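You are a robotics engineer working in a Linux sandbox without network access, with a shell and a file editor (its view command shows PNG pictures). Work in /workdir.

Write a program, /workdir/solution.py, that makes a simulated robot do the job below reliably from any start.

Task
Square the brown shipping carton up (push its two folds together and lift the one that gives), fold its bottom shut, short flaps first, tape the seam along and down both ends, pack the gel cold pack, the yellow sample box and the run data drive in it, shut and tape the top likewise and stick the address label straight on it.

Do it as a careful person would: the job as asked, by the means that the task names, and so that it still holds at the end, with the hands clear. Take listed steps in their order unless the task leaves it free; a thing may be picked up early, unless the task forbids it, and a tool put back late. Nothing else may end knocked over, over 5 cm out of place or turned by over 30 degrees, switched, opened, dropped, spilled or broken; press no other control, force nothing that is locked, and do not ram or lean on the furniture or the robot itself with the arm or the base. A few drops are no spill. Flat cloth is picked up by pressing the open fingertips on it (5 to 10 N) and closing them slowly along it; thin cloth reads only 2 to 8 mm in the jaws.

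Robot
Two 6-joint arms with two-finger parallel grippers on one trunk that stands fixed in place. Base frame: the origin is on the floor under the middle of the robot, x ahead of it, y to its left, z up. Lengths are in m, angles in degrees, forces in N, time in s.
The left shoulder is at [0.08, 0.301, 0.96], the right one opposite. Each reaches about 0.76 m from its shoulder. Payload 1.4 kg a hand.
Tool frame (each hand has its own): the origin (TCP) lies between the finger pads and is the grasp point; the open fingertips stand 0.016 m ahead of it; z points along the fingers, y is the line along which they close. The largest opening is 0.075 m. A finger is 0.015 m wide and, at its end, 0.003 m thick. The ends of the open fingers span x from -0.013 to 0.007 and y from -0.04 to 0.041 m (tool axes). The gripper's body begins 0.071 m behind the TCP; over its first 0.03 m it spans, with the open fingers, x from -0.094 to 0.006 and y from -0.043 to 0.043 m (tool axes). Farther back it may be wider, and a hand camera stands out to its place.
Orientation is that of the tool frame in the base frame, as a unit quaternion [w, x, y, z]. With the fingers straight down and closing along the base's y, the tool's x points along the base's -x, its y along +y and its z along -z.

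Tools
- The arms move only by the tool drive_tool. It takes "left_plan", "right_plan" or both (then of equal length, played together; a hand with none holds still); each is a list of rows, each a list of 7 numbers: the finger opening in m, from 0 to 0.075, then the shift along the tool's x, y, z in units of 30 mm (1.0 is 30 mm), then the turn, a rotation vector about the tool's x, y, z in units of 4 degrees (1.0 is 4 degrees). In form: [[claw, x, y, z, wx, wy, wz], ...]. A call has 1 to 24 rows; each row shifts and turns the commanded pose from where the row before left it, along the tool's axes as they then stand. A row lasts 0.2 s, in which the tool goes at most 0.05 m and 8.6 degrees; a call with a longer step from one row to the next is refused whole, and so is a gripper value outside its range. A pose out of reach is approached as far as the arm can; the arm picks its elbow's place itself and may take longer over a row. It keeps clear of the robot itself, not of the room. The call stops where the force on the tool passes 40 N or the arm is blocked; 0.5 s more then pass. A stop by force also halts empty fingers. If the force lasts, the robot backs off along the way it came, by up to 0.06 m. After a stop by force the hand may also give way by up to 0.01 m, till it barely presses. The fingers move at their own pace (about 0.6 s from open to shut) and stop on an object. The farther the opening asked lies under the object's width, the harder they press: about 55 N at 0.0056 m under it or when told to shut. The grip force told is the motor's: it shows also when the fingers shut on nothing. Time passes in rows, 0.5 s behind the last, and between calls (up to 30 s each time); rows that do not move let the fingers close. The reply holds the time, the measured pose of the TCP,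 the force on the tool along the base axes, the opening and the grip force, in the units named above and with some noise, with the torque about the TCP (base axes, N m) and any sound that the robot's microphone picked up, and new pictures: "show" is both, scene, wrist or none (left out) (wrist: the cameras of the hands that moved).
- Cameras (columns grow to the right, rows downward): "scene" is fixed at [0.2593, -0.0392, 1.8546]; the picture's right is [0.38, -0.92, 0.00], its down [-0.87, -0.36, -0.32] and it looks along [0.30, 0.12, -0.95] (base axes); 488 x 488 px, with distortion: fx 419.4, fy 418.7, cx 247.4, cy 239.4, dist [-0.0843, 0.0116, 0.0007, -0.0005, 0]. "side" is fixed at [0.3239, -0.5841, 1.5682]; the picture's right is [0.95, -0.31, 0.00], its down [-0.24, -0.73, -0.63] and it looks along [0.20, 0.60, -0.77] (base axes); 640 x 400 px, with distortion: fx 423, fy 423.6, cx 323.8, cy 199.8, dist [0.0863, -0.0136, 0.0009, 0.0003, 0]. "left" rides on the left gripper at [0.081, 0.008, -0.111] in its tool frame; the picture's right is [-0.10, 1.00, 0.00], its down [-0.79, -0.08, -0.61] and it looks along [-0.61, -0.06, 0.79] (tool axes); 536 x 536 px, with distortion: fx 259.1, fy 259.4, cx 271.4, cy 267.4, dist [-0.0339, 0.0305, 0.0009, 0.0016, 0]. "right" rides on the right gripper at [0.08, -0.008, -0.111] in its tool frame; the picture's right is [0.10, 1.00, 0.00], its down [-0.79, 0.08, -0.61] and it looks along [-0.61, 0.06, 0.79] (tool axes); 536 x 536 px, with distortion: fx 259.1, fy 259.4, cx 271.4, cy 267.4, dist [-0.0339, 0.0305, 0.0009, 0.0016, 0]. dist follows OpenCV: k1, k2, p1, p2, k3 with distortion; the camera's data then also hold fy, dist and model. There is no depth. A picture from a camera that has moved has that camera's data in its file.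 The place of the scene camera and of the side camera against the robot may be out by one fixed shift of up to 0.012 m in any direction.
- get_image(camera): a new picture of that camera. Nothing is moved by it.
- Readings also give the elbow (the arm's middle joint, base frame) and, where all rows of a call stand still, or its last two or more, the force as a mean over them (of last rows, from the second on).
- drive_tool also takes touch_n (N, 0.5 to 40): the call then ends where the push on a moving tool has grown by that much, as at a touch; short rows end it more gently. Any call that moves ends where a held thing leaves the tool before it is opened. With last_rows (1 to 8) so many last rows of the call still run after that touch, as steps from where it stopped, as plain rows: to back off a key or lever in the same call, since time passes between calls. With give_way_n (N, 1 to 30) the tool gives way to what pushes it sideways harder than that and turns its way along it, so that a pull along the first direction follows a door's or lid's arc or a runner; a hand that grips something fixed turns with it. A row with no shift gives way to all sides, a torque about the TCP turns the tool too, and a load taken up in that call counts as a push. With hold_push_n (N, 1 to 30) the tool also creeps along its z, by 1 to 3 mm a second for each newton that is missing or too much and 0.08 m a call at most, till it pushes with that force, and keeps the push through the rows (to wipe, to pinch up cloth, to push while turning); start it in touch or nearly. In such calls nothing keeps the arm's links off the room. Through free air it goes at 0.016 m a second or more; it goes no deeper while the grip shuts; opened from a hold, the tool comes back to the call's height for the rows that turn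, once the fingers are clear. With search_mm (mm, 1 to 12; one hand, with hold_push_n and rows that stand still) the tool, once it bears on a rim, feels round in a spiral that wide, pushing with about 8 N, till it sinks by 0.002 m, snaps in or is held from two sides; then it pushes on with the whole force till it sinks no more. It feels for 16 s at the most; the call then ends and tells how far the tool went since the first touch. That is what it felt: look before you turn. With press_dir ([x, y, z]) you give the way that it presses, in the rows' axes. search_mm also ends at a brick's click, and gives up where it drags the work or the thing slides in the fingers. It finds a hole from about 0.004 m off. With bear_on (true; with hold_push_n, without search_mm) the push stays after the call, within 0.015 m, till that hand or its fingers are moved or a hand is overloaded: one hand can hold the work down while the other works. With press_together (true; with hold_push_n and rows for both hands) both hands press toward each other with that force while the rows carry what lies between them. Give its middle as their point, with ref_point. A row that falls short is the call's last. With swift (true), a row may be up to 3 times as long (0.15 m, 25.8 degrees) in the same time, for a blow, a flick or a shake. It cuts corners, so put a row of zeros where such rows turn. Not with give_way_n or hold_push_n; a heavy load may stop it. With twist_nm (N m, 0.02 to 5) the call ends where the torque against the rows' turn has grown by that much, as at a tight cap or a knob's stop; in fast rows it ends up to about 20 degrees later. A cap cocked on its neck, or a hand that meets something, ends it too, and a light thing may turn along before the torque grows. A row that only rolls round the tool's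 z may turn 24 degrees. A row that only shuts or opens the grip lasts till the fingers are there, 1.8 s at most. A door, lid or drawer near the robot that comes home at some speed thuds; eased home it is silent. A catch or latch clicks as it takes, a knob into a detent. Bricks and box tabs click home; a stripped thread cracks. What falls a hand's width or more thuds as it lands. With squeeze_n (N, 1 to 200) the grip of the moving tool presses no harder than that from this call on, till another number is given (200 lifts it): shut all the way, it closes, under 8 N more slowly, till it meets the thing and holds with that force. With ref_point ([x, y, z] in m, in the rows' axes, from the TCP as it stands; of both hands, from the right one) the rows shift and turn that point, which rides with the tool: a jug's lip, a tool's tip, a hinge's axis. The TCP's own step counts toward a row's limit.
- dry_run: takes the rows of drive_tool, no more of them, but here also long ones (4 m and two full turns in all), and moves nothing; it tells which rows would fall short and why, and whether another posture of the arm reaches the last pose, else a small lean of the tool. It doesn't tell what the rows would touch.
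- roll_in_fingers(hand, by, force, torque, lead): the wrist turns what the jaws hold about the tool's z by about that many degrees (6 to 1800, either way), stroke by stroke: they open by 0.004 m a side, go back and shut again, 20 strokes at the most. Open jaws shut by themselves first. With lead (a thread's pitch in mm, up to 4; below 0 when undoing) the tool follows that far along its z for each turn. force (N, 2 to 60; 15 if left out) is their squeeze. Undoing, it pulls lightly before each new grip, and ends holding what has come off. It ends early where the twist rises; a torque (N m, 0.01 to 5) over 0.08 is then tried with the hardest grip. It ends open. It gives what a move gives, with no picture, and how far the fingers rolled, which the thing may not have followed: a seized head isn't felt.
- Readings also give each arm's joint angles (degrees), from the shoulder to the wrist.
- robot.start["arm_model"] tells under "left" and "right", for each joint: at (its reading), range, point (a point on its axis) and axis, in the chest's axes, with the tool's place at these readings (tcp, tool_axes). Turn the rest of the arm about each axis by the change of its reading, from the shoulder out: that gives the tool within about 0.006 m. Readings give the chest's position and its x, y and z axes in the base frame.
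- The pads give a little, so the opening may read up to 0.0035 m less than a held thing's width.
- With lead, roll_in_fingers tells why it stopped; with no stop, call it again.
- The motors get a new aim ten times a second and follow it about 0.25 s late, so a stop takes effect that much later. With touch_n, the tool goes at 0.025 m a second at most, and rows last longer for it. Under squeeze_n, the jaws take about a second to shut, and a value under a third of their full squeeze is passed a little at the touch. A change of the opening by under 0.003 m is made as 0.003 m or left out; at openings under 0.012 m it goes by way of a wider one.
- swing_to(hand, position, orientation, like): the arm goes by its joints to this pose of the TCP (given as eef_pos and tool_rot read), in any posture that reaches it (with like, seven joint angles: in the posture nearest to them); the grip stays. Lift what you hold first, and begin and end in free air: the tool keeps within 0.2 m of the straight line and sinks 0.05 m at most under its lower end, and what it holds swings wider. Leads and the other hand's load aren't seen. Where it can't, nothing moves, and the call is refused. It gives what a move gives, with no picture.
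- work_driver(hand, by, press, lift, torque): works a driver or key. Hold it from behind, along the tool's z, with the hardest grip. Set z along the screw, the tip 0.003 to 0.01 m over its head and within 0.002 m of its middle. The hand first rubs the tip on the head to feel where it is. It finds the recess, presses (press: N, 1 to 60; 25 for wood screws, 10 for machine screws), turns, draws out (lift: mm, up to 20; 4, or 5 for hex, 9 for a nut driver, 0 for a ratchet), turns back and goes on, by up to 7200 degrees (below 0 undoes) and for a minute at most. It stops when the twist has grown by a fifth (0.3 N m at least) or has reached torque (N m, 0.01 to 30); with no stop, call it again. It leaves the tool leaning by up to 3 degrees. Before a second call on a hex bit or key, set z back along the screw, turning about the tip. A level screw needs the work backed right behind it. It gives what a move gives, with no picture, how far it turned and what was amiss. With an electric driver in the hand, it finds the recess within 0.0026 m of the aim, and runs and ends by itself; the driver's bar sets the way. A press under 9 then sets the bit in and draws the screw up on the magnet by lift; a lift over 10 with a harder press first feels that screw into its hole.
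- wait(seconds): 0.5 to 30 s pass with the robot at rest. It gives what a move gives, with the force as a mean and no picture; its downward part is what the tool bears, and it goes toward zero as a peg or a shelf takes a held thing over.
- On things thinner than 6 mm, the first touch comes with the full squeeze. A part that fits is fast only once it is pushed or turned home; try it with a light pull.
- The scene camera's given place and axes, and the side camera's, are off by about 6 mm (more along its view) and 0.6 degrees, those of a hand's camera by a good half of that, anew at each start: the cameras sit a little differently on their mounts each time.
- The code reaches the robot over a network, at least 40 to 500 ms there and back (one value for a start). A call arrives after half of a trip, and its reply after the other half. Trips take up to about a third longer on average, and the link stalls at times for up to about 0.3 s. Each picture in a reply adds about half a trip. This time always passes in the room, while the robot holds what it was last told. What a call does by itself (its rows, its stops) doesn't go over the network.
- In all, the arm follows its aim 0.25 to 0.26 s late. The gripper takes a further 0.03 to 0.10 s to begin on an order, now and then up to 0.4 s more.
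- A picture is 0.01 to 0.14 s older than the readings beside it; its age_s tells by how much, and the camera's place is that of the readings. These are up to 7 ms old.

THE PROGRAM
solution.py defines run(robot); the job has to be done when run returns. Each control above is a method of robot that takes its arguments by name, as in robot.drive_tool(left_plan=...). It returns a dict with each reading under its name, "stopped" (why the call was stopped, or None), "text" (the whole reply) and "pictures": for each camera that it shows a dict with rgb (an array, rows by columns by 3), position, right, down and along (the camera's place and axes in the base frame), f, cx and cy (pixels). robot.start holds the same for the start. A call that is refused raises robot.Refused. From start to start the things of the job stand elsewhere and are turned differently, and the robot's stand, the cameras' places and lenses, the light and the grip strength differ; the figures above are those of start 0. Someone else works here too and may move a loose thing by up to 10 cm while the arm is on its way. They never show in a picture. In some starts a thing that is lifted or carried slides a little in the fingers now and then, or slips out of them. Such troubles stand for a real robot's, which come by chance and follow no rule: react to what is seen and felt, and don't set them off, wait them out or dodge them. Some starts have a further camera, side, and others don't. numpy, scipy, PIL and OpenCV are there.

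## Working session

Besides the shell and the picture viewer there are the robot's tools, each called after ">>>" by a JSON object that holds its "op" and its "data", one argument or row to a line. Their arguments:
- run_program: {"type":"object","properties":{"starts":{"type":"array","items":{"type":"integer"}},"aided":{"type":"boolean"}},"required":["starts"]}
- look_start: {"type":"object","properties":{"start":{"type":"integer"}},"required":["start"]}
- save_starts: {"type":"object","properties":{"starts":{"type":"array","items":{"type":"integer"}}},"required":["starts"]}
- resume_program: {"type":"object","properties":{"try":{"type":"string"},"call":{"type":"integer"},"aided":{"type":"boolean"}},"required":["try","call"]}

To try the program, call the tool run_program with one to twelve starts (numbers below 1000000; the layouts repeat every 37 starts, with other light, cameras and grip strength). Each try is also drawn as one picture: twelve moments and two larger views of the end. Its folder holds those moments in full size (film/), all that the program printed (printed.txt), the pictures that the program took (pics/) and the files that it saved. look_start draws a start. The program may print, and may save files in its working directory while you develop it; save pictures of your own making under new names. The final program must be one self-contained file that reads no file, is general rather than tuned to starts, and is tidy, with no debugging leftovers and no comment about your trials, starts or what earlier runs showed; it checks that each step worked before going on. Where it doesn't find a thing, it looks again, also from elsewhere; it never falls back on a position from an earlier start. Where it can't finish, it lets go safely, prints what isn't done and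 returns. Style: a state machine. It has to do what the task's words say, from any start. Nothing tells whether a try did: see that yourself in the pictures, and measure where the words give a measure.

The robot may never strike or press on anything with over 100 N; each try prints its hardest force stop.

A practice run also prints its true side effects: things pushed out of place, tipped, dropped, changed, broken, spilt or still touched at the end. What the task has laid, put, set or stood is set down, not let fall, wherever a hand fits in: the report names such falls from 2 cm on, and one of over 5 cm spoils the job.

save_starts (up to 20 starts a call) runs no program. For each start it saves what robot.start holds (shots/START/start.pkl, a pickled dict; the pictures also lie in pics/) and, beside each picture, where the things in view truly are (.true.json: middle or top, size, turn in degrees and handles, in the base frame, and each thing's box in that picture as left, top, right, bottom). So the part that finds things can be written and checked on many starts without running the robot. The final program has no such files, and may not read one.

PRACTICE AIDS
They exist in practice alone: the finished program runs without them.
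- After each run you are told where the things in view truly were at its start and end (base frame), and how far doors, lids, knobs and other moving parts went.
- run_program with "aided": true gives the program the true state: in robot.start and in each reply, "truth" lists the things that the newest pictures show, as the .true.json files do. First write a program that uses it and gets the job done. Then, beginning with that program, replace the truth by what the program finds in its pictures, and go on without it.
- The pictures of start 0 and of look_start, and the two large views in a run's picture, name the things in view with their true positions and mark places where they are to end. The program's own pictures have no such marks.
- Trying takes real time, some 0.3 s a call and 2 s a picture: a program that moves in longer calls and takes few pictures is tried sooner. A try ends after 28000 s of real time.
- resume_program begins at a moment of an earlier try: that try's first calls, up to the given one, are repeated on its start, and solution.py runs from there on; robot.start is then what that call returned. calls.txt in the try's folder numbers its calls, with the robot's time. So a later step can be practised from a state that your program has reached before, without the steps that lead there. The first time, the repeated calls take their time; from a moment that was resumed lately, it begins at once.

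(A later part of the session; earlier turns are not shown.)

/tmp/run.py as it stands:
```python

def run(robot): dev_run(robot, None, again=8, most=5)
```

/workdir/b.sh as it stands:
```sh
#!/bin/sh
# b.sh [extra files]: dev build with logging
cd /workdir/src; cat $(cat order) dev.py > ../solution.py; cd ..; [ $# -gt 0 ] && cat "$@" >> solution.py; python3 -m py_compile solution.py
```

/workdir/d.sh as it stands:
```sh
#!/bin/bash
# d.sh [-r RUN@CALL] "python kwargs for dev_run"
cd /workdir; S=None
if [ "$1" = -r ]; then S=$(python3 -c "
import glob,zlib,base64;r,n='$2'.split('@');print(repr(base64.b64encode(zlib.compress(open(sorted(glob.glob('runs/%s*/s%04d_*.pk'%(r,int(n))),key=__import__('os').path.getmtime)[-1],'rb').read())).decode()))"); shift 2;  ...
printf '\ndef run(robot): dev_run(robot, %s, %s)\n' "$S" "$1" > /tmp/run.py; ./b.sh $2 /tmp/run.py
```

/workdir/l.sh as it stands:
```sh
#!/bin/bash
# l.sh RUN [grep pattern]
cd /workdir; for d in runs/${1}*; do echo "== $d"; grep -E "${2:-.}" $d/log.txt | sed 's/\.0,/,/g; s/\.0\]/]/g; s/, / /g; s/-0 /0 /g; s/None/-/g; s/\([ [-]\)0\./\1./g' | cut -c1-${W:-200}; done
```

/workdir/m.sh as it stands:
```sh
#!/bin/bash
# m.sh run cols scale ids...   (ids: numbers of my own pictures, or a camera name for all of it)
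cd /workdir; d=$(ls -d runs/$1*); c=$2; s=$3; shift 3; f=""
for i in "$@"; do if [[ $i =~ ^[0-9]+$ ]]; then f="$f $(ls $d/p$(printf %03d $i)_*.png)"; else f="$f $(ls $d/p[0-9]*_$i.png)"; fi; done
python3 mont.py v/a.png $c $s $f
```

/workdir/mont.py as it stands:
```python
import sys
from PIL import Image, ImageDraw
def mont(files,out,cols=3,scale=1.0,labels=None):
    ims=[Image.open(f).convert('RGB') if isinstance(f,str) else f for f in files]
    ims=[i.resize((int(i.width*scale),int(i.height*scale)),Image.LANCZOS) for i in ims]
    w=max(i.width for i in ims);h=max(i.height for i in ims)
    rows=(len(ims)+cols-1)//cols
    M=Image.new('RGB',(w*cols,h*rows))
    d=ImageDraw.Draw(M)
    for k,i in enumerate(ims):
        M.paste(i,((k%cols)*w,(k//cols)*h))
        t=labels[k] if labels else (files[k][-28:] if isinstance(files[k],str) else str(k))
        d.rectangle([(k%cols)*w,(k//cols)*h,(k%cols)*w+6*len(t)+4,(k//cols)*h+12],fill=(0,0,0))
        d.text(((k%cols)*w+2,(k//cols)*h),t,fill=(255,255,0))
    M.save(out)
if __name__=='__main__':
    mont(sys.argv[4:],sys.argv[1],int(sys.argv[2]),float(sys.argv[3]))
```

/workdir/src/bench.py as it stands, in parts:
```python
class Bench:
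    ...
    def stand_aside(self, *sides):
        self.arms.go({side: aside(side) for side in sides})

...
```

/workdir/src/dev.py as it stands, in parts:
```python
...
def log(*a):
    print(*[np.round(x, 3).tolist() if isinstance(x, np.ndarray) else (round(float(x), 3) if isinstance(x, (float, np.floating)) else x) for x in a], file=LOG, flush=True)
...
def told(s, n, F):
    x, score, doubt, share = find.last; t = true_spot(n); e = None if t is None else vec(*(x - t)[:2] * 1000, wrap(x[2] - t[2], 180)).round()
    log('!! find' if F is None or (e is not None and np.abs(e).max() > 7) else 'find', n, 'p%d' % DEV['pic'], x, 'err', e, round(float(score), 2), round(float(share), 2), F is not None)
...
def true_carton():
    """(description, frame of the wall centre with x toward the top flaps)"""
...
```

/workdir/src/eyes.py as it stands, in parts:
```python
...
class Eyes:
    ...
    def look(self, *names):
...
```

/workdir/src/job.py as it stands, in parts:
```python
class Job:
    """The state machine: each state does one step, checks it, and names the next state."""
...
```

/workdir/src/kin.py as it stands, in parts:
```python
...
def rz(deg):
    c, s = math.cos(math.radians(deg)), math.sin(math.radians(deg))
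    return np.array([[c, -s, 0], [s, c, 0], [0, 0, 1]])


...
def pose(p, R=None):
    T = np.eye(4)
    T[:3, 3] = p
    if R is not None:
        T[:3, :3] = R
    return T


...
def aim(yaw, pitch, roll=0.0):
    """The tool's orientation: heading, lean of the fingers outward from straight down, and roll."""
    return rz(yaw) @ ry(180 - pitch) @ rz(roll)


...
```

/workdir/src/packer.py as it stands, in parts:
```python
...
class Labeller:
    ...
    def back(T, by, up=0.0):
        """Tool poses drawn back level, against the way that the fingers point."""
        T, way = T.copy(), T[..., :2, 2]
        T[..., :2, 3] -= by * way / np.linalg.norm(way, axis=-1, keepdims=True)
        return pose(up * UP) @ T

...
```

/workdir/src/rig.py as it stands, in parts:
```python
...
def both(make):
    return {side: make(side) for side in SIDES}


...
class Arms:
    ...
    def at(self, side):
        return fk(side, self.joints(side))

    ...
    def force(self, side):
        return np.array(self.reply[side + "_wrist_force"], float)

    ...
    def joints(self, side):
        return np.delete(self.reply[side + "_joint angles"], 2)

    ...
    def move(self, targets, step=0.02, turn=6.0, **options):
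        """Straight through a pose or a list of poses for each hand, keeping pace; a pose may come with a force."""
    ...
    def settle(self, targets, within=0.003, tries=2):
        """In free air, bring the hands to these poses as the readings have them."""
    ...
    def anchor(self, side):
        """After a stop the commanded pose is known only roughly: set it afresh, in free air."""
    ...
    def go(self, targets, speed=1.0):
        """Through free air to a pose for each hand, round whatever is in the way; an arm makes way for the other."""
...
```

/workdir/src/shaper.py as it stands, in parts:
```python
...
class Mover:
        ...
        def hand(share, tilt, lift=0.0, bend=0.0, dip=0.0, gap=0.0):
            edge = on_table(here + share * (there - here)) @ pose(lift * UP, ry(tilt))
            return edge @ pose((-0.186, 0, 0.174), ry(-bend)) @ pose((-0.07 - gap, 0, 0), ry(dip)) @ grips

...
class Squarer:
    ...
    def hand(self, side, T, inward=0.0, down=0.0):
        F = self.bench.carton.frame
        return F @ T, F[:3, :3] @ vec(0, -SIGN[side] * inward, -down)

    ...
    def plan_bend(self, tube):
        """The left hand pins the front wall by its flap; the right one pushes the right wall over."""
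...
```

```bash
cd /workdir && W=150 ./l.sh 080_start96 | sed -n '/STATE square/,/stand_up/p' | grep -E 'rating sq|SEE' | uniq -w 8; cat > /tmp/x.py <<'E'
def x_test(job):
    a, b = job.arms, job.bench
    def say(tag, side, T): log(tag, ((a.at(side) - T)[:3, 3] * 1000).round(), 'dq', (a.joints(side) - a.told[side]).round(1), 'f', a.force(side), [l[:140] for l in a.reply['text'].split('\n') if not l.startswith(('time', 'left_', 'right_', 'chest', 'stops so'))])
    F = pose((0.33, -0.53, 0.821), rz(-4.3)); P = pose((-0.047, 0.028, 0), aim(-88, 68, -90))
    path = [F @ pose((-out, 0, up)) @ P for out, up in ((0, 0), (0.01, 0.02), (0.01, 0.05), (0.01, 0.1))]
    path.insert(0, job.labeller.back(path[0], 0.04))
    a.go({'right': path[0]}); say('go', 'right', path[0])
    for T in path[1:]: a.move({'right': T}, 0.008); say('mv', 'right', T)
    a.anchor('right'); say('anchored', 'right', T)
    b.stand_aside('right')
    start = b.carton.angles[0]; value, hand = job.squarer.plan_bend(b.carton)
    a.claw = both(lambda side: 0.0)
    a.go(both(lambda side: hand(side, start, gap=0.03)[0])); say('go', 'left', hand('left', start, gap=0.03)[0])
    a.settle({"left": hand("left", start, gap=0.015)[0]}); say('settle', 'left', hand('left', start, gap=0.015)[0])
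    T = hand('left', start)[0]; log(T[:3, :3].T, a.joints('left'))
    a.move({"left": [hand("left", start), hand("left", start, 10)]}, 0.01); say('press', 'left', T)
    b.eyes.look('left', 'right', 'scene', 'side')
    for angle in np.linspace(start, 145, 7)[:4]:
        a.move({"right": hand("right", angle, 3)}, 0.012); say('bend', 'left', T); b.eyes.look('right'); log(*true_carton())
    return 'done'
Job.x_test = x_test
E
./d.sh -r 081_start96@92 "first='x_test'" /tmp/x.py
```

```text
SEE p30 Tube [.393 .258 4.721] [4] .63 sk 0 | front [.393 .257 5] wall 2
SEE p38 Tube [.408 .097 6.752] [56] .65 sk 0 | front [.409 .099 6] wall 55
rating square the carton -.194
SEE p46 Tube [.403 .095 1.754] [60] .64 sk 0 | front [.402 .096 1] wall 59 b [0 0 - -1]
rating square the carton -.126
SEE p54 Tube [.406 .12 7.736] [89] .63 sk 0 | front [.407 .118 7] wall 90 b [0 0 0 -1]
```

>>> {"op": "resume_program", "data": {
  "try": "081_start96",
  "call": 92,
  "aided": true
}}

```text
start 96: the program ran to its end; ended at 218 s after 24 calls; force stops 0; side effects: parcel right is still touched; picture: runs/082_start96/film.png
truly, at the start (base frame, m): brown shipping carton middle [0.367, 0.218, 0.742], turned -91.0 degrees; gel cold pack middle [0.412, 0.656, 0.757], turned 142.0 degrees; brown shipping carton inside top [0.323, 0.219, 0.828], turned -91.0 degrees; yellow sample box middle [0.348, 0.59, 0.765], turned 139.0 degrees; run data drive middle [0.284, 0.524, 0.754], turned 135.0 degrees; address label middle [0.4, -0.3, 0.821], turned -85.0 degrees; brown shipping carton back bottom flap middle [0.272, 0.049, 0.752], turned to 0.0 degrees (shut 90.0, open 0.0); brown shipping carton left bottom flap middle [0.278, 0.254, 0.749], turned to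 0.0 degrees (shut 90.0, open 0.0); brown shipping carton back wall middle [0.366, 0.048, 0.752], turned to 178.0 degrees (shut 90.0, open 0.0); brown shipping carton left wall middle [0.368, 0.253, 0.749], turned to 2.0 degrees (shut 90.0, open 0.0); brown shipping carton front bottom flap middle [0.273, 0.219, 0.742], turned to 0.0 degrees (shut 90.0, open 0.0); brown shipping carton back top flap middle [0.459, 0.047, 0.752], turned to 0.0 degrees (shut 90.0, open 0.0); brown shipping carton left top flap middle [0.458, 0.253, 0.749], turned to 0.0 degrees (shut 90.0, open 0.0); blue tape gun middle [0.43, -0.142, 0.774], turned 15.0 degrees; brown shipping carton front top flap middle [0.461, 0.217, 0.742], turned to 0.0 degrees (shut 90.0, open 0.0); outgoing goods board middle [0.348, 0.59, 0.742], turned 136.0 degrees
truly, at the end (base frame, m): brown shipping carton middle [0.375, 0.156, 0.742], turned -73.0 degrees; gel cold pack middle [0.412, 0.656, 0.757], turned 142.0 degrees; brown shipping carton inside top [0.332, 0.143, 0.828], turned -73.0 degrees; yellow sample box middle [0.348, 0.59, 0.765], turned 139.0 degrees; run data drive middle [0.284, 0.524, 0.754], turned 135.0 degrees; address label middle [0.4, -0.3, 0.821], turned -85.0 degrees; brown shipping carton right wall middle [0.418, 0.017, 0.825], turned to 73.6 degrees (shut 90.0, open 0.0); brown shipping carton front bottom flap middle [0.285, 0.128, 0.742], turned to 0.0 degrees (shut 90.0, open 0.0); brown shipping carton right bottom flap middle [0.332, -0.01, 0.825], turned to 0.0 degrees (shut 90.0, open 0.0); brown shipping carton right top flap middle [0.504, 0.044, 0.825], turned to 0.5 degrees (shut 90.0, open 0.0); brown shipping carton back wall middle [0.389, 0.11, 0.909],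 turned to 106.4 degrees (shut 90.0, open 0.0); brown shipping carton back bottom flap middle [0.299, 0.082, 0.909], turned to 0.0 degrees (shut 90.0, open 0.0); blue tape gun middle [0.43, -0.142, 0.774], turned 15.0 degrees; brown shipping carton back top flap middle [0.479, 0.138, 0.909], turned to -0.2 degrees (shut 90.0, open 0.0); brown shipping carton left bottom flap middle [0.26, 0.223, 0.826], turned to 0.0 degrees (shut 90.0, open 0.0); brown shipping carton left wall middle [0.346, 0.249, 0.826], turned to 73.6 degrees (shut 90.0, open 0.0)
truly, parts that move: brown shipping carton back bottom flap turns from 90 (shut) to 0 (open) degrees: 0 at the start, 0 to 0 on the way, 0 at the end; brown shipping carton left bottom flap turns from 90 (shut) to 0 (open) degrees: 0 at the start, 0 to 0 on the way, 0 at the end; brown shipping carton back wall turns from 90 (shut) to 0 (open) degrees: 178 at the start, 52.5 to 178 on the way, 106.4 at the end; brown shipping carton left wall turns from 90 (shut) to 0 (open) degrees: 2 at the start, 2 to 127.5 on the way, 73.6 at the end; brown shipping carton front bottom flap turns from 90 (shut) to 0 (open) degrees: 0 at the start, 0 to 0.1 on the way, 0 at the end; brown shipping carton back top flap turns from 90 (shut) to 0 (open) degrees: 0 at the start, -0.2 to 0 on the way, -0.2 at the end; brown shipping carton left top flap turns from 90 (shut) to 0 (open) degrees: 0 at the start, 0 to 0 on the way, 0 at the end; brown shipping carton front top flap turns from 90 (shut) to 0 (open) degrees: 0 at the start, 0 to 0.3 on the way, 0.3 at the end
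```

```bash
cd /workdir && W=260 ./l.sh 082; ./m.sh 082_start96 4 0.75 39 41 42 46
```

```text
== runs/082_start96
STATE x_test #92 sim 180 real 0 cpu 1
go [-1 0 2] dq [0 -.7 .2 .4 -.3 .3] f [.1 .3 2.1] ["right joints allow a turn about the tool's z of: [120 -130]"]
mv [-1 0 1] dq [-.1 -.1 0 .5 .2 .2] f [1.5 1.3 -1.1] ["right joints allow a turn about the tool's z of: [140 -100]"]
mv [-3 0 1] dq [-.1 0 .2 .4 .4 -.2] f [.5 .1 -1.6] ["right joints allow a turn about the tool's z of: [150 -100]"]
mv [0 0 2] dq [-.1 -.1 -.3 .8 .2 -0] f [1.5 1.1 -1.8] ["right joints allow a turn about the tool's z of: [140 -100]"]
mv [-2 -1 2] dq [-.1 -.1 -.2 1 .2 -.1] f [-.1 0 -1.3] ["right joints allow a turn about the tool's z of: [140 -100]"]
anchored [-2 -1 2] dq [-.1 -.1 -.2 1 .2 -.1] f [.2 -.3 -1.1] []
go [-2 -1 1] dq [.1 -.5 .4 -.3 -.4 -.1] f [.4 -.4 .9] ["right joints allow a turn about the tool's z of: [90 -150]"]
settle [-2 0 0] dq [.1 .2 -.3 .6 -.2 .3] f [-1.4 3.4 .8] ["left joints allow a turn about the tool's z of: [0 -30]"]
[[-.244 .772 .587] [.864 -.101 .492] [.44 .627 -.643]] [70.1 63.9 76.4 70.9 127.9 -5]
press [-4 -4 4] dq [.2 -3 -.6 9.6 4.3 .1] f [-1.9 5.2 17.7] ["left joints allow a turn about the tool's z of: [0 -10]"]
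bend [-4 -4 4] dq [.2 -3 -.6 9.6 4.3 .1] f [-1.6 2.6 16.7] ["right joints allow a turn about the tool's z of: [80 -160]"]
front [.396 .088 18] wall 59
bend [-4 -4 4] dq [.2 -3 -.6 9.6 4.3 .1] f [-1.8 3.1 17.2] ["right joints allow a turn about the tool's z of: [70 -170]"]
front [.391 .102 17] wall 68
bend [-4 -4 4] dq [.2 -3 -.6 9.6 4.3 .1] f [-1.7 3.2 15.9] ["right joints allow a turn about the tool's z of: [70 -170]"]
front [.383 .129 17] wall 72
bend [-4 -4 4] dq [.2 -3 -.6 9.6 4.2 .2] f [-2.1 3 18.1] ["right joints allow a turn about the tool's z of: [60 -170]"]
front [.375 .156 17] wall 74
END done #116 real 48
```

View /workdir/v/a.png

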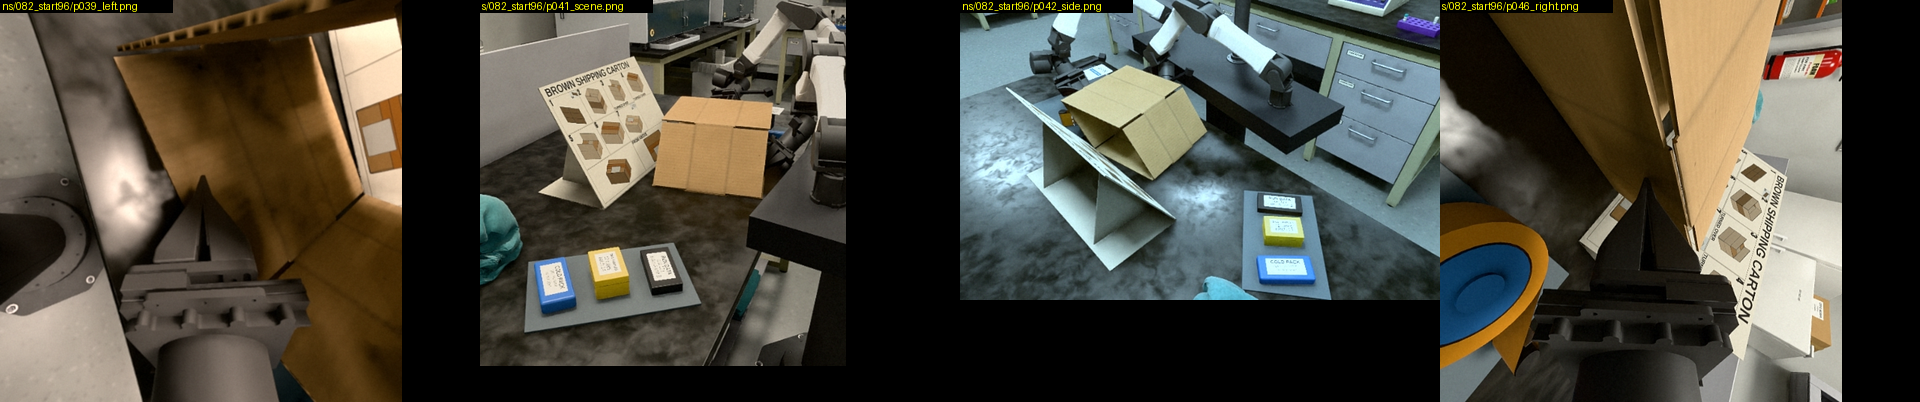

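```bash
cd /workdir && ls && cat src/order && wc -l src/*.py && cat d.sh b.sh
```

```text
__pycache__
b.sh
crop.py
d.sh
ed.py
find_test.py
l.sh
lay.py
layouts.pkl
lib.py
m.sh
mock.py
mont.py
old
ortho.py
p
pics
plan.py
r.sh
reach.sh
runs
see_test.py
shots
solution.py
src
start0
tab.py
v
kin.py cam.py room.py rig.py touch.py see.py things.py carton.py eyes.py bench.py shaper.py taper.py packer.py job.py
   166 src/bench.py
    86 src/cam.py
   110 src/carton.py
    79 src/dev.py
    90 src/eyes.py
   200 src/job.py
   191 src/kin.py
   258 src/packer.py
   262 src/rig.py
   116 src/room.py
   115 src/see.py
   335 src/shaper.py
   251 src/taper.py
    93 src/things.py
   116 src/touch.py
    29 src/x1.py
  2497 total
#!/bin/bash
# d.sh [-r RUN@CALL] "python kwargs for dev_run"
cd /workdir; S=None
if [ "$1" = -r ]; then S=$(python3 -c "
import glob,zlib,base64;r,n='$2'.split('@');print(repr(base64.b64encode(zlib.compress(open(sorted(glob.glob('runs/%s*/s%04d_*.pk'%(r,int(n))),key=__import__('os').path.getmtime)[-1],'rb').read())).decode()))"); shift 2; fi
printf '\ndef run(robot): dev_run(robot, %s, %s)\n' "$S" "$1" > /tmp/run.py; ./b.sh $2 /tmp/run.py
#!/bin/sh
# b.sh [extra files]: dev build with logging
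cd /workdir/src; cat $(cat order) dev.py > ../solution.py; cd ..; [ $# -gt 0 ] && cat "$@" >> solution.py; python3 -m py_compile solution.py
```

```bash
cd /workdir && cat src/shaper.py
```

```text
def stations(headings):
    return grid(np.arange(0.33, 0.57, 0.01), np.arange(-0.14, 0.27, 0.01), headings)


def needs(value, what):
    log('rating', what, value) #D
    if value < -0.3:
        raise GiveUp("the arms can't reach to " + what)


class Mover:
    """Moves the carton between two fingertips."""

    def __init__(self, bench):
        self.bench, self.arms = bench, bench.arms

    def plan(self, grips, goal, lift=0.0, land=0.0, carton=None):
        """Rating of a move to a spot by way of a lift, and each hand's pose with its push at a share of the way."""
        carton = carton or self.bench.carton

        def touch(side, share, height):
            (point, normal), way = grips[side], share * (goal - carton.spot)
            F = moved(carton._replace(spot=carton.spot + way).frame, height * UP)
            blocks = [(F @ pose(point - END * normal), (0.3, 2 * END, 0.3))] if land else carton.blocks(F)
            return Touch(apply(F, point), F[:3, :3] @ normal, blocks, rz(way[2]))

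        R, value = attitudes(self.arms, both(lambda side: [touch(side, 0, 0).off(0.025), touch(side, 0, 0), touch(side, 0.5, lift),
                                                           touch(side, 1, land), touch(side, 1, land).off(0.025)]), cornered)
        return value, lambda side, share, height, push=0.0, gap=0.0: touch(side, share, height).off(gap).pressed(R[side], push, 0.6 * (height > 0))

    def convey(self, grips, goal, push, lift=0.0, land=0.0):
        """With a height to land at, the carton is given time to swing round the fingertips. It is let slip the last
        millimetres: pressed on the table, it would slide between them under the full squeeze and go askew."""
        arms, (value, hand) = self.arms, self.plan(grips, goal, lift, land)
        needs(value, "move the carton")
        arms.claw = both(lambda side: 0.0)
        self.bench.approach(both(lambda side: hand(side, 0, 0, gap=0.03)[0]))
        arms.settle(both(lambda side: hand(side, 0, 0, gap=0.014)[0]))
        arms.move(both(lambda side: [hand(side, 0, 0), hand(side, 0, 0, push)]), 0.008)
        arms.move(both(lambda side: [hand(side, share, lift, push) for share in np.linspace(0, 1, 6)]), 0.009, 3)
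        self.bench.peek('conveyed') #D
        if land:
            arms.hold(2.5)
        low = land + (0.012 if land else 0.3 * lift)
        arms.move(both(lambda side: hand(side, 1, low, push)), 0.008)
        self.bench.peek('landed') #D
        arms.move(both(lambda side: hand(side, 1, low, gap=0.004)), 0.004)
        arms.move(both(lambda side: hand(side, 1, low, gap=0.03)), 0.008)

    def station(self, rating, headings, limits=None, skip=()):
        """The spot, free and not far off, at which the standing carton is rated best."""
        spots = stations(headings)
        free = self.bench.floor_room(spots, around(plate(0.185, 0.255, 0), 6), 0.035, skip) / 0.015
        spots, free = spots[free > min(0, free.max() - 0.5)], free[free > min(0, free.max() - 0.5)]
        costs = np.linalg.norm((spots - self.bench.carton.spot) / (1.5, 1.5, 400), axis=1)
        goal, value = best_spot(spots, free if limits is None else np.minimum(free, limits(spots)), costs, rating)
        log('station', goal, value) #D
        return goal, value

    def bring(self, rating, headings, limits=None, skip=()):
        """Move the standing carton to a station unless it is nearly as well placed already."""
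        goal, best = self.station(rating, headings, limits, skip)
        for _ in range(4):
            carton = self.bench.carton
            if rating(carton.spot) > min(best, 0.8) - 0.3 and apply(inv(self.bench.brink), carton.polygons())[..., 0].min() > -0.05:
                return
            if carton.LEGS and max(carton.angles) < 45:
                self.tip(goal)
            else:
                self.hop(goal)
            self.bench.see_carton()

    def hop(self, goal):
        """Take the standing carton by its short or its long walls as far toward a spot as the arms can follow."""
        carton, lift = self.bench.carton, 0.015 if self.bench.carton.LEGS else 0.0
        hops = [(both(lambda side: on_wall(walls[side], 0.015)), carton.spot + share * (goal - carton.spot), share)
                for walls in (SHORT, LONG) for share in (1, 0.8, 0.6, 0.4, 0.2)]
        grips, goal, _ = max(hops, key=lambda hop: 3 * min(self.plan(*hop[:2], lift)[0], 0.5) + hop[2])
        lag = 0 if lift else 0.004 / (np.linalg.norm((goal - carton.spot) * (1, 1, 0.0015)) + 0.001)
        self.convey(grips, goal + lag * (goal - carton.spot), 6.5, lift)
        self.bench.note_carton(carton._replace(spot=goal))

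    def plan_tip(self, goal):
        """Rating and the left hand's poses for tipping the open tube on its far end by a long flap, to stand at a spot."""
        carton = self.bench.carton
        lying = isinstance(carton, Tube)
        here, there = (spot(on_table(x) @ pose((ahead, 0, 0))) for x, ahead in ((carton.spot, 0.1355 if lying else -0.088), (goal, -0.088)))
        grips = np.array([pose((0, y, 0), aim(yaw, 90, 90)) for y in (0, -0.03, 0.03) for yaw in (-30, -20, -38, -10)])

        def hand(share, tilt, lift=0.0, bend=0.0, dip=0.0, gap=0.0):
            edge = on_table(here + share * (there - here)) @ pose(lift * UP, ry(tilt))
            return edge @ pose((-0.186, 0, 0.174), ry(-bend)) @ pose((-0.07 - gap, 0, 0), ry(dip)) @ grips

        tilt, dip, raised = (0, 12, 18) if lying else (90, -15, 70)
        stacks = [hand(0, tilt, dip=dip, gap=0.05), hand(0, tilt, dip=dip), hand(0, raised, 0.005), hand(0.5, raised / 2 + 25, 0.012),
                  hand(1, 50, 0.012), hand(1, 62), hand(1, 76, bend=6), hand(1, 90, bend=15), hand(1, 90, dip=-22, gap=0.04)]
        ratings = rate(self.bench.room, "left", stacks, 0.04, touch=(), skip=("carton",)) - np.arange(len(grips)) / 100
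        return ratings.max(), [stack[ratings.argmax()] for stack in stacks]

    def tip(self, goal):
        """Till a flap is folded in, the walls would fold up under a squeeze; so the tube is moved by one flap."""
        arms, (value, path) = self.arms, self.plan_tip(goal)
        needs(value, "stand the carton up")
        self.bench.stand_aside("right")
        arms.claw["left"] = 0.045
        self.bench.approach({"left": path[0]})
        arms.settle({"left": path[0]})
        arms.move({"left": path[1]}, 0.012)
        arms.grip("left", 0.0, squeeze_n=30)
        self.bench.peek('pinched %.4f' % arms.width('left')) #D
        if arms.width("left") > 0.0005:
            arms.move({"left": path[2:-1]}, 0.014, 4)
            self.bench.note_carton(Inverted(goal, (0,) * 4))
        self.bench.peek('tipped %.4f' % arms.width('left')) #D
        arms.grip("left", 0.07, squeeze_n=200)
        arms.move({"left": arms.at("left") @ pose((0, 0, -0.05))})


class Squarer:
    """Opens the flat carton into a square tube."""

    SQUEEZE = ((9, 0), (18, 0.003), (25, 0.006), (25, 0.014), (22, 0.024), (18, 0.04), (13, 0.06), (9, 0.09), (5, 0.12))
    DRAG = {"left": vec(-0.03, 0.05, 0.009), "right": vec(-0.03, -0.17, 0.011)}

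    def __init__(self, bench):
        self.bench, self.arms = bench, bench.arms

    @staticmethod
    def finger(side, y, z, lean):
        return tip_at((0, y, z), rx(-SIGN[side] * lean) @ ry(172 - 100 * z))

    @staticmethod
    def shift(angle):
        return np.interp(angle, (48, 110), (0, 0.16))

    def arc(self, side, angle):
        """The right hand turns its wall up while the left one, just off the table, pushes the carton along under it."""
        if side == "left":
            return self.finger(side, 0.123 - self.shift(angle), 0.013, max(10, angle - 62))
        return self.finger(side, -0.121 - 0.16 * cos(angle) - self.shift(angle), 0.16 * sin(angle), 0.4 * angle - 5)

    def opened(self, x):
        return Tube(spot(on_table(x) @ pose((0, -self.shift(122), 0))), (58,))

    def ratings(self, spots):
        """How well the hands get at both folds of the flat carton at each spot."""
        keys = {"left": [self.finger("left", 0.137, 0, 10), self.arc("left", 85), self.arc("left", 122)],
                "right": [self.finger("right", -0.307, 0, -5), self.arc("right", 80), self.arc("right", 122)]}
        values = [rate(self.bench.room, side, [frames(spots) @ T for T in keys[side]], 0.0, touch=(), skip=("table", "carton"))
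                  for side in SIDES]
        free = self.bench.floor_room(spots, around(rectangle(-0.137, 0.137, -0.29, 0.12, 0), 8), 0.05)
        return np.min([*values, free / 0.015], 0)

    def make_room(self):
        spots, here = stations(range(-24, 25, 4)), self.bench.carton.spot
        goal, best = best_spot(spots, self.ratings(spots), np.linalg.norm((spots - here) / (0.8, 0.8, 200), axis=1),
                               lambda x: self.plan_bend(self.opened(x))[0])
        log('flat to', here, goal, best) #D
        for slack in (0.3, 0.55, 0.7):
            here = self.bench.carton.spot
            value = min(self.ratings(here[None])[0], self.plan_bend(self.opened(here))[0])
            if value > min(best, 0.8) - slack or (np.abs(here - goal) < (0.008, 0.008, 3)).all():
                return
            self.drag(Tube(goal, (2,)))

    def drag(self, goal):
        """Slide the flat carton under two fingertips."""
        arms, carton = self.arms, self.bench.carton
        above = (0.03 + 0.172 * sin(carton.angles[0])) * UP
        touches = both(lambda side: [flat.touch(self.DRAG[side], UP) for flat in (goal._replace(spot=carton.spot), goal)])
        R, value = attitudes(arms, touches, end_on)
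        needs(value, "move the flat carton")

        def stroke(side):
            start, end = (touch.pose(R[side]) for touch in touches[side])
            way = (end - start)[:3, 3] / (np.linalg.norm(end - start) + 0.003)
            end = moved(end, 0.003 * way)
            return [start, (start, -8 * UP), (start, 4 * way - 8 * UP), (end, 4 * way - 8 * UP), end, moved(end, above)]

        arms.claw = both(lambda side: 0.0)
        self.bench.approach(both(lambda side: moved(stroke(side)[0], above)))
        arms.move(both(stroke), 0.009)
        self.bench.note_carton(goal)
        self.bench.see_carton()

    def hand(self, side, T, inward=0.0, down=0.0):
        F = self.bench.carton.frame
        return F @ T, F[:3, :3] @ vec(0, -SIGN[side] * inward, -down)

    def open(self, vigour):
        """Push the two folds together and lift the right one; if it gives, turn its wall on past upright."""
        arms, flat = self.arms, self.bench.carton
        gape = max(0.0, 0.172 * sin(flat.angles[0]) - 0.013)

        def at_folds(z, force=0.0, gap=0.0, rise=0.0):
            y = -0.123 - math.sqrt(0.17 ** 2 - (z + 0.006) ** 2)
            down = (0, 0) if rise else (3 + 3 * (not gap), -0.5 if z else 2.5)
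            return {"left": self.hand("left", self.finger("left", 0.123 + gap, rise, 10), 0.9 * force, down[0]),
                    "right": self.hand("right", self.finger("right", y - gap, z + rise, 200 * z - 5), force, down[1])}

        arms.claw = both(lambda side: 0.0)
        self.bench.approach({side: T for side, (T, _) in at_folds(gape, 0, 0.008, 0.08).items()})
        arms.settle({side: T for side, (T, _) in at_folds(gape, 0, 0.008, 0.03).items()})
        arms.move(at_folds(gape, 0, 0.012), 0.006)
        for force, z in self.SQUEEZE:
            z += gape * (1 - z / 0.12)
            arms.move(at_folds(z, vigour * min(force, 1 / (z + 0.015))), 0.01, 2)
            self.bench.peek((force, z), False) #D
        if np.linalg.norm(arms.point("left") - arms.point("right")) < 0.4:
            self.turn_up()
        else:
            arms.move(both(lambda side: [at_folds(*stage)[side] for stage in ((0.05,), (0.005,), (0, 0, 0.012, 0.01), (0, 0, 0.012, 0.08))]), 0.01)
        return self.bench.see_carton(self.opened(flat.spot), flat, flat._replace(angles=(30,)))

    def turn_up(self):
        arms, flat = self.arms, self.bench.carton
        arms.move({"left": self.hand("left", self.arc("left", 0), 2)}, 0.004)
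        for angle in (55, 70, 85, 100, 110, 122):
            arms.move(both(lambda side: self.hand(side, self.arc(side, angle), 2.5)), 0.01, 4)
            self.bench.peek(angle, angle in (70, 122)) #D
            if np.linalg.norm(arms.spring("left")) > 18:
                break
        shift = self.shift(angle)
        back = [self.finger("right", -0.13 - 0.15 * cos(a) - shift, 0.15 * sin(a), 0.4 * angle - 5) for a in np.linspace(angle - 15, 50, 4)]
        arms.move({"right": [flat.frame @ T for T in (*back, self.finger("right", -0.27 - shift, 0.19, 30))]}, 0.012)
        arms.move({"left": [flat.frame @ moved(self.arc("left", angle), (0, 0.035, 0.015)), flat.frame @ self.finger("left", 0.19 - shift, 0.12, 30)]})
        self.bench.note_carton(self.opened(flat.spot))

    def plan_bend(self, tube):
        """The left hand pins the front wall by its flap; the right one pushes the right wall over."""
        def touch(side, angle):
            bent, normal = tube._replace(angles=(angle,)), vec(0, -sin(angle), -cos(angle))
            if side == "left":
                return bent.touch(vec(-0.117, 0.0, 0.004), UP)
            point = vec(0, -0.121 - 0.14 * cos(angle), 0.002 + 0.14 * sin(angle)) + 0.002 * normal
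            return bent.touch(point, normal, rot(tube.frame[:3, 0], -0.4 * (angle - 90)))

        start = tube.angles[0]
        R, value = attitudes(self.arms, both(lambda side: [touch(side, start).off(0.025), touch(side, start), touch(side, 135)]))
        return value, lambda side, angle, push=0.0, gap=0.0: touch(side, angle).off(gap).pressed(R[side], push)

    def bend(self):
        """Bend the walls' creases well past square, so that they spring back to it."""
        arms, start = self.arms, self.bench.carton.angles[0]
        value, hand = self.plan_bend(self.bench.carton)
        needs(value, "square the carton")
        arms.claw = both(lambda side: 0.0)
        self.bench.approach(both(lambda side: hand(side, start, gap=0.03)[0]))
        arms.settle({"left": hand("left", start, gap=0.015)[0]})
        arms.move({"left": [hand("left", start), hand("left", start, 10)]}, 0.01)
        arms.move({"right": [hand("right", angle, 3) for angle in np.linspace(start, 145, 7)]}, 0.012)
        arms.hold(np.interp(start, (70, 85), (4, 1.5)))
        self.bench.peek('bent') #D
        arms.move({"right": [hand("right", angle, gap=0.015) for angle in (135, 120, 105, 90, 75)]}, 0.015)
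        arms.move({"left": [hand("left", start), hand("left", start, gap=0.03)]}, 0.012)
        self.bench.note_carton(self.bench.carton._replace(angles=(85,)))
        return self.bench.see_carton()


class Folder:
    """Folds two opposite flaps at once, so that the pushes on the carton cancel. Angles come as (left, right)."""

    def __init__(self, bench):
        self.bench, self.arms = bench, bench.arms

    @staticmethod
    def sprung(angle):
        """Where a flap comes to rest after it has been bent so far."""
        return np.maximum(0.72 * angle - 18, 0)

    @staticmethod
    def folded(box, walls, angles):
        bent = dict(zip(walls.values(), np.broadcast_to(angles, len(walls))))
        return box._replace(angles=[bent.get(k, angle) for k, angle in enumerate(box.angles)])

    def touch(self, box, walls, side, angle):
        radius = np.interp(angle, (0, 25, 60, 90), (0.066, 0.066, 0.06, 0.05) if walls is SHORT else (0.068, 0.073, 0.072, 0.062))
        turn = rot((box.frame @ hinge(walls[side]))[:3, 1], -0.4 * min(angle, 135))
        return self.folded(box, walls, angle).touch(*on_flap(walls[side], angle, radius), turn)

    def plan(self, box, walls):
        angles, manner = ((0, 62, 100, 150), to_the_last) if walls is SHORT else ((0, 45, 90), anyhow)
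        touches = both(lambda side: [self.touch(box, walls, side, angle) for angle in angles])
        R, value = attitudes(self.arms, both(lambda side: [touches[side][0].off(0.025), *touches[side]]), manner)

        def hands(angles, gap=0.0):
            return {side: self.touch(box, walls, side, angle).off(gap).pose(R[side]) for side, angle in zip(SIDES, angles)}

        return max(value, 3 * value if walls is SHORT else value), hands

    def lock(self, hands):
        """Bend the first two flaps in briskly: till they lie between the others, the tube creeps askew under the push."""
        box, angles = self.bench.carton, (8, 20, 32, 44)
        self.arms.move({side: [hands((0, 0))[side]] + [(hands((a, a))[side], -4 * self.touch(box, SHORT, side, a).normal) for a in angles]
                        for side in SIDES}, 0.03, 8)
        self.bench.peek('lock', False) #D
        return np.full(2, angles[-1] - 5.0)

    def bend(self, walls, hands, ends):
        """Bend flaps to their angles or till they resist, and let them spring back. Gives the angles reached."""
        arms, box = self.arms, self.bench.carton
        starts = np.take(box.angles, list(walls.values()))
        arms.settle(hands(starts, 0.012))
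        if box.LEGS and max(box.angles) < 20:
            starts = self.lock(hands)
        spans, reached, slid, slack = np.maximum(ends - starts, 1), starts, dict.fromkeys(walls, 0.0), 2
        for _ in range(6 + int(spans.max() / 7)):
            angles = starts + spans * min(1, np.min((reached + (11 if 10 < reached.min() < 50 else 14) - starts) / spans))
            flaps = {side: box.frame[:3, :3] @ hinge(walls[side])[:3, :3] @ ry(10 - angle) for side, angle in zip(walls, angles)}
            arms.push({side: moved(T, slid[side] * flaps[side][:, 2]) for side, T in hands(angles).items()},
                      {side: -R[:, 0] for side, R in flaps.items()}, 1, 16)
            misses = {side: v @ flaps[side] for side, v in arms.left_over(hands(angles)).items()}
            slid = {side: np.clip(slid[side] + 0.6 * v[2], -0.015, 0.025) for side, v in misses.items()}
            reached = angles + np.degrees([v[0] / 0.055 for v in misses.values()])
            self.bench.peek(reached.round(), False) #D
            slack += (angles > ends - 1).all()
            if (reached > ends - slack).all():
                break
        arms.hold(1.5)
        self.bench.peek('folded') #D
        way = [hands(a, 0.005) for a in np.linspace(reached, self.sprung(reached), 4)] + [hands(self.sprung(reached), 0.035)]
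        arms.move({side: [stage[side] for stage in way] for side in walls})
        self.bench.note_carton(self.folded(box, walls, self.sprung(reached)))
        log('reached', reached) #D
        return reached

    def fold(self, walls, ends):
        box = self.bench.carton
        value, hands = self.plan(box, walls)
        needs(value, "fold the flaps")
        self.arms.claw = both(lambda side: 0.0)
        self.bench.approach(hands(np.take(box.angles, list(walls.values())), 0.03))
        return self.bend(walls, hands, ends)
```

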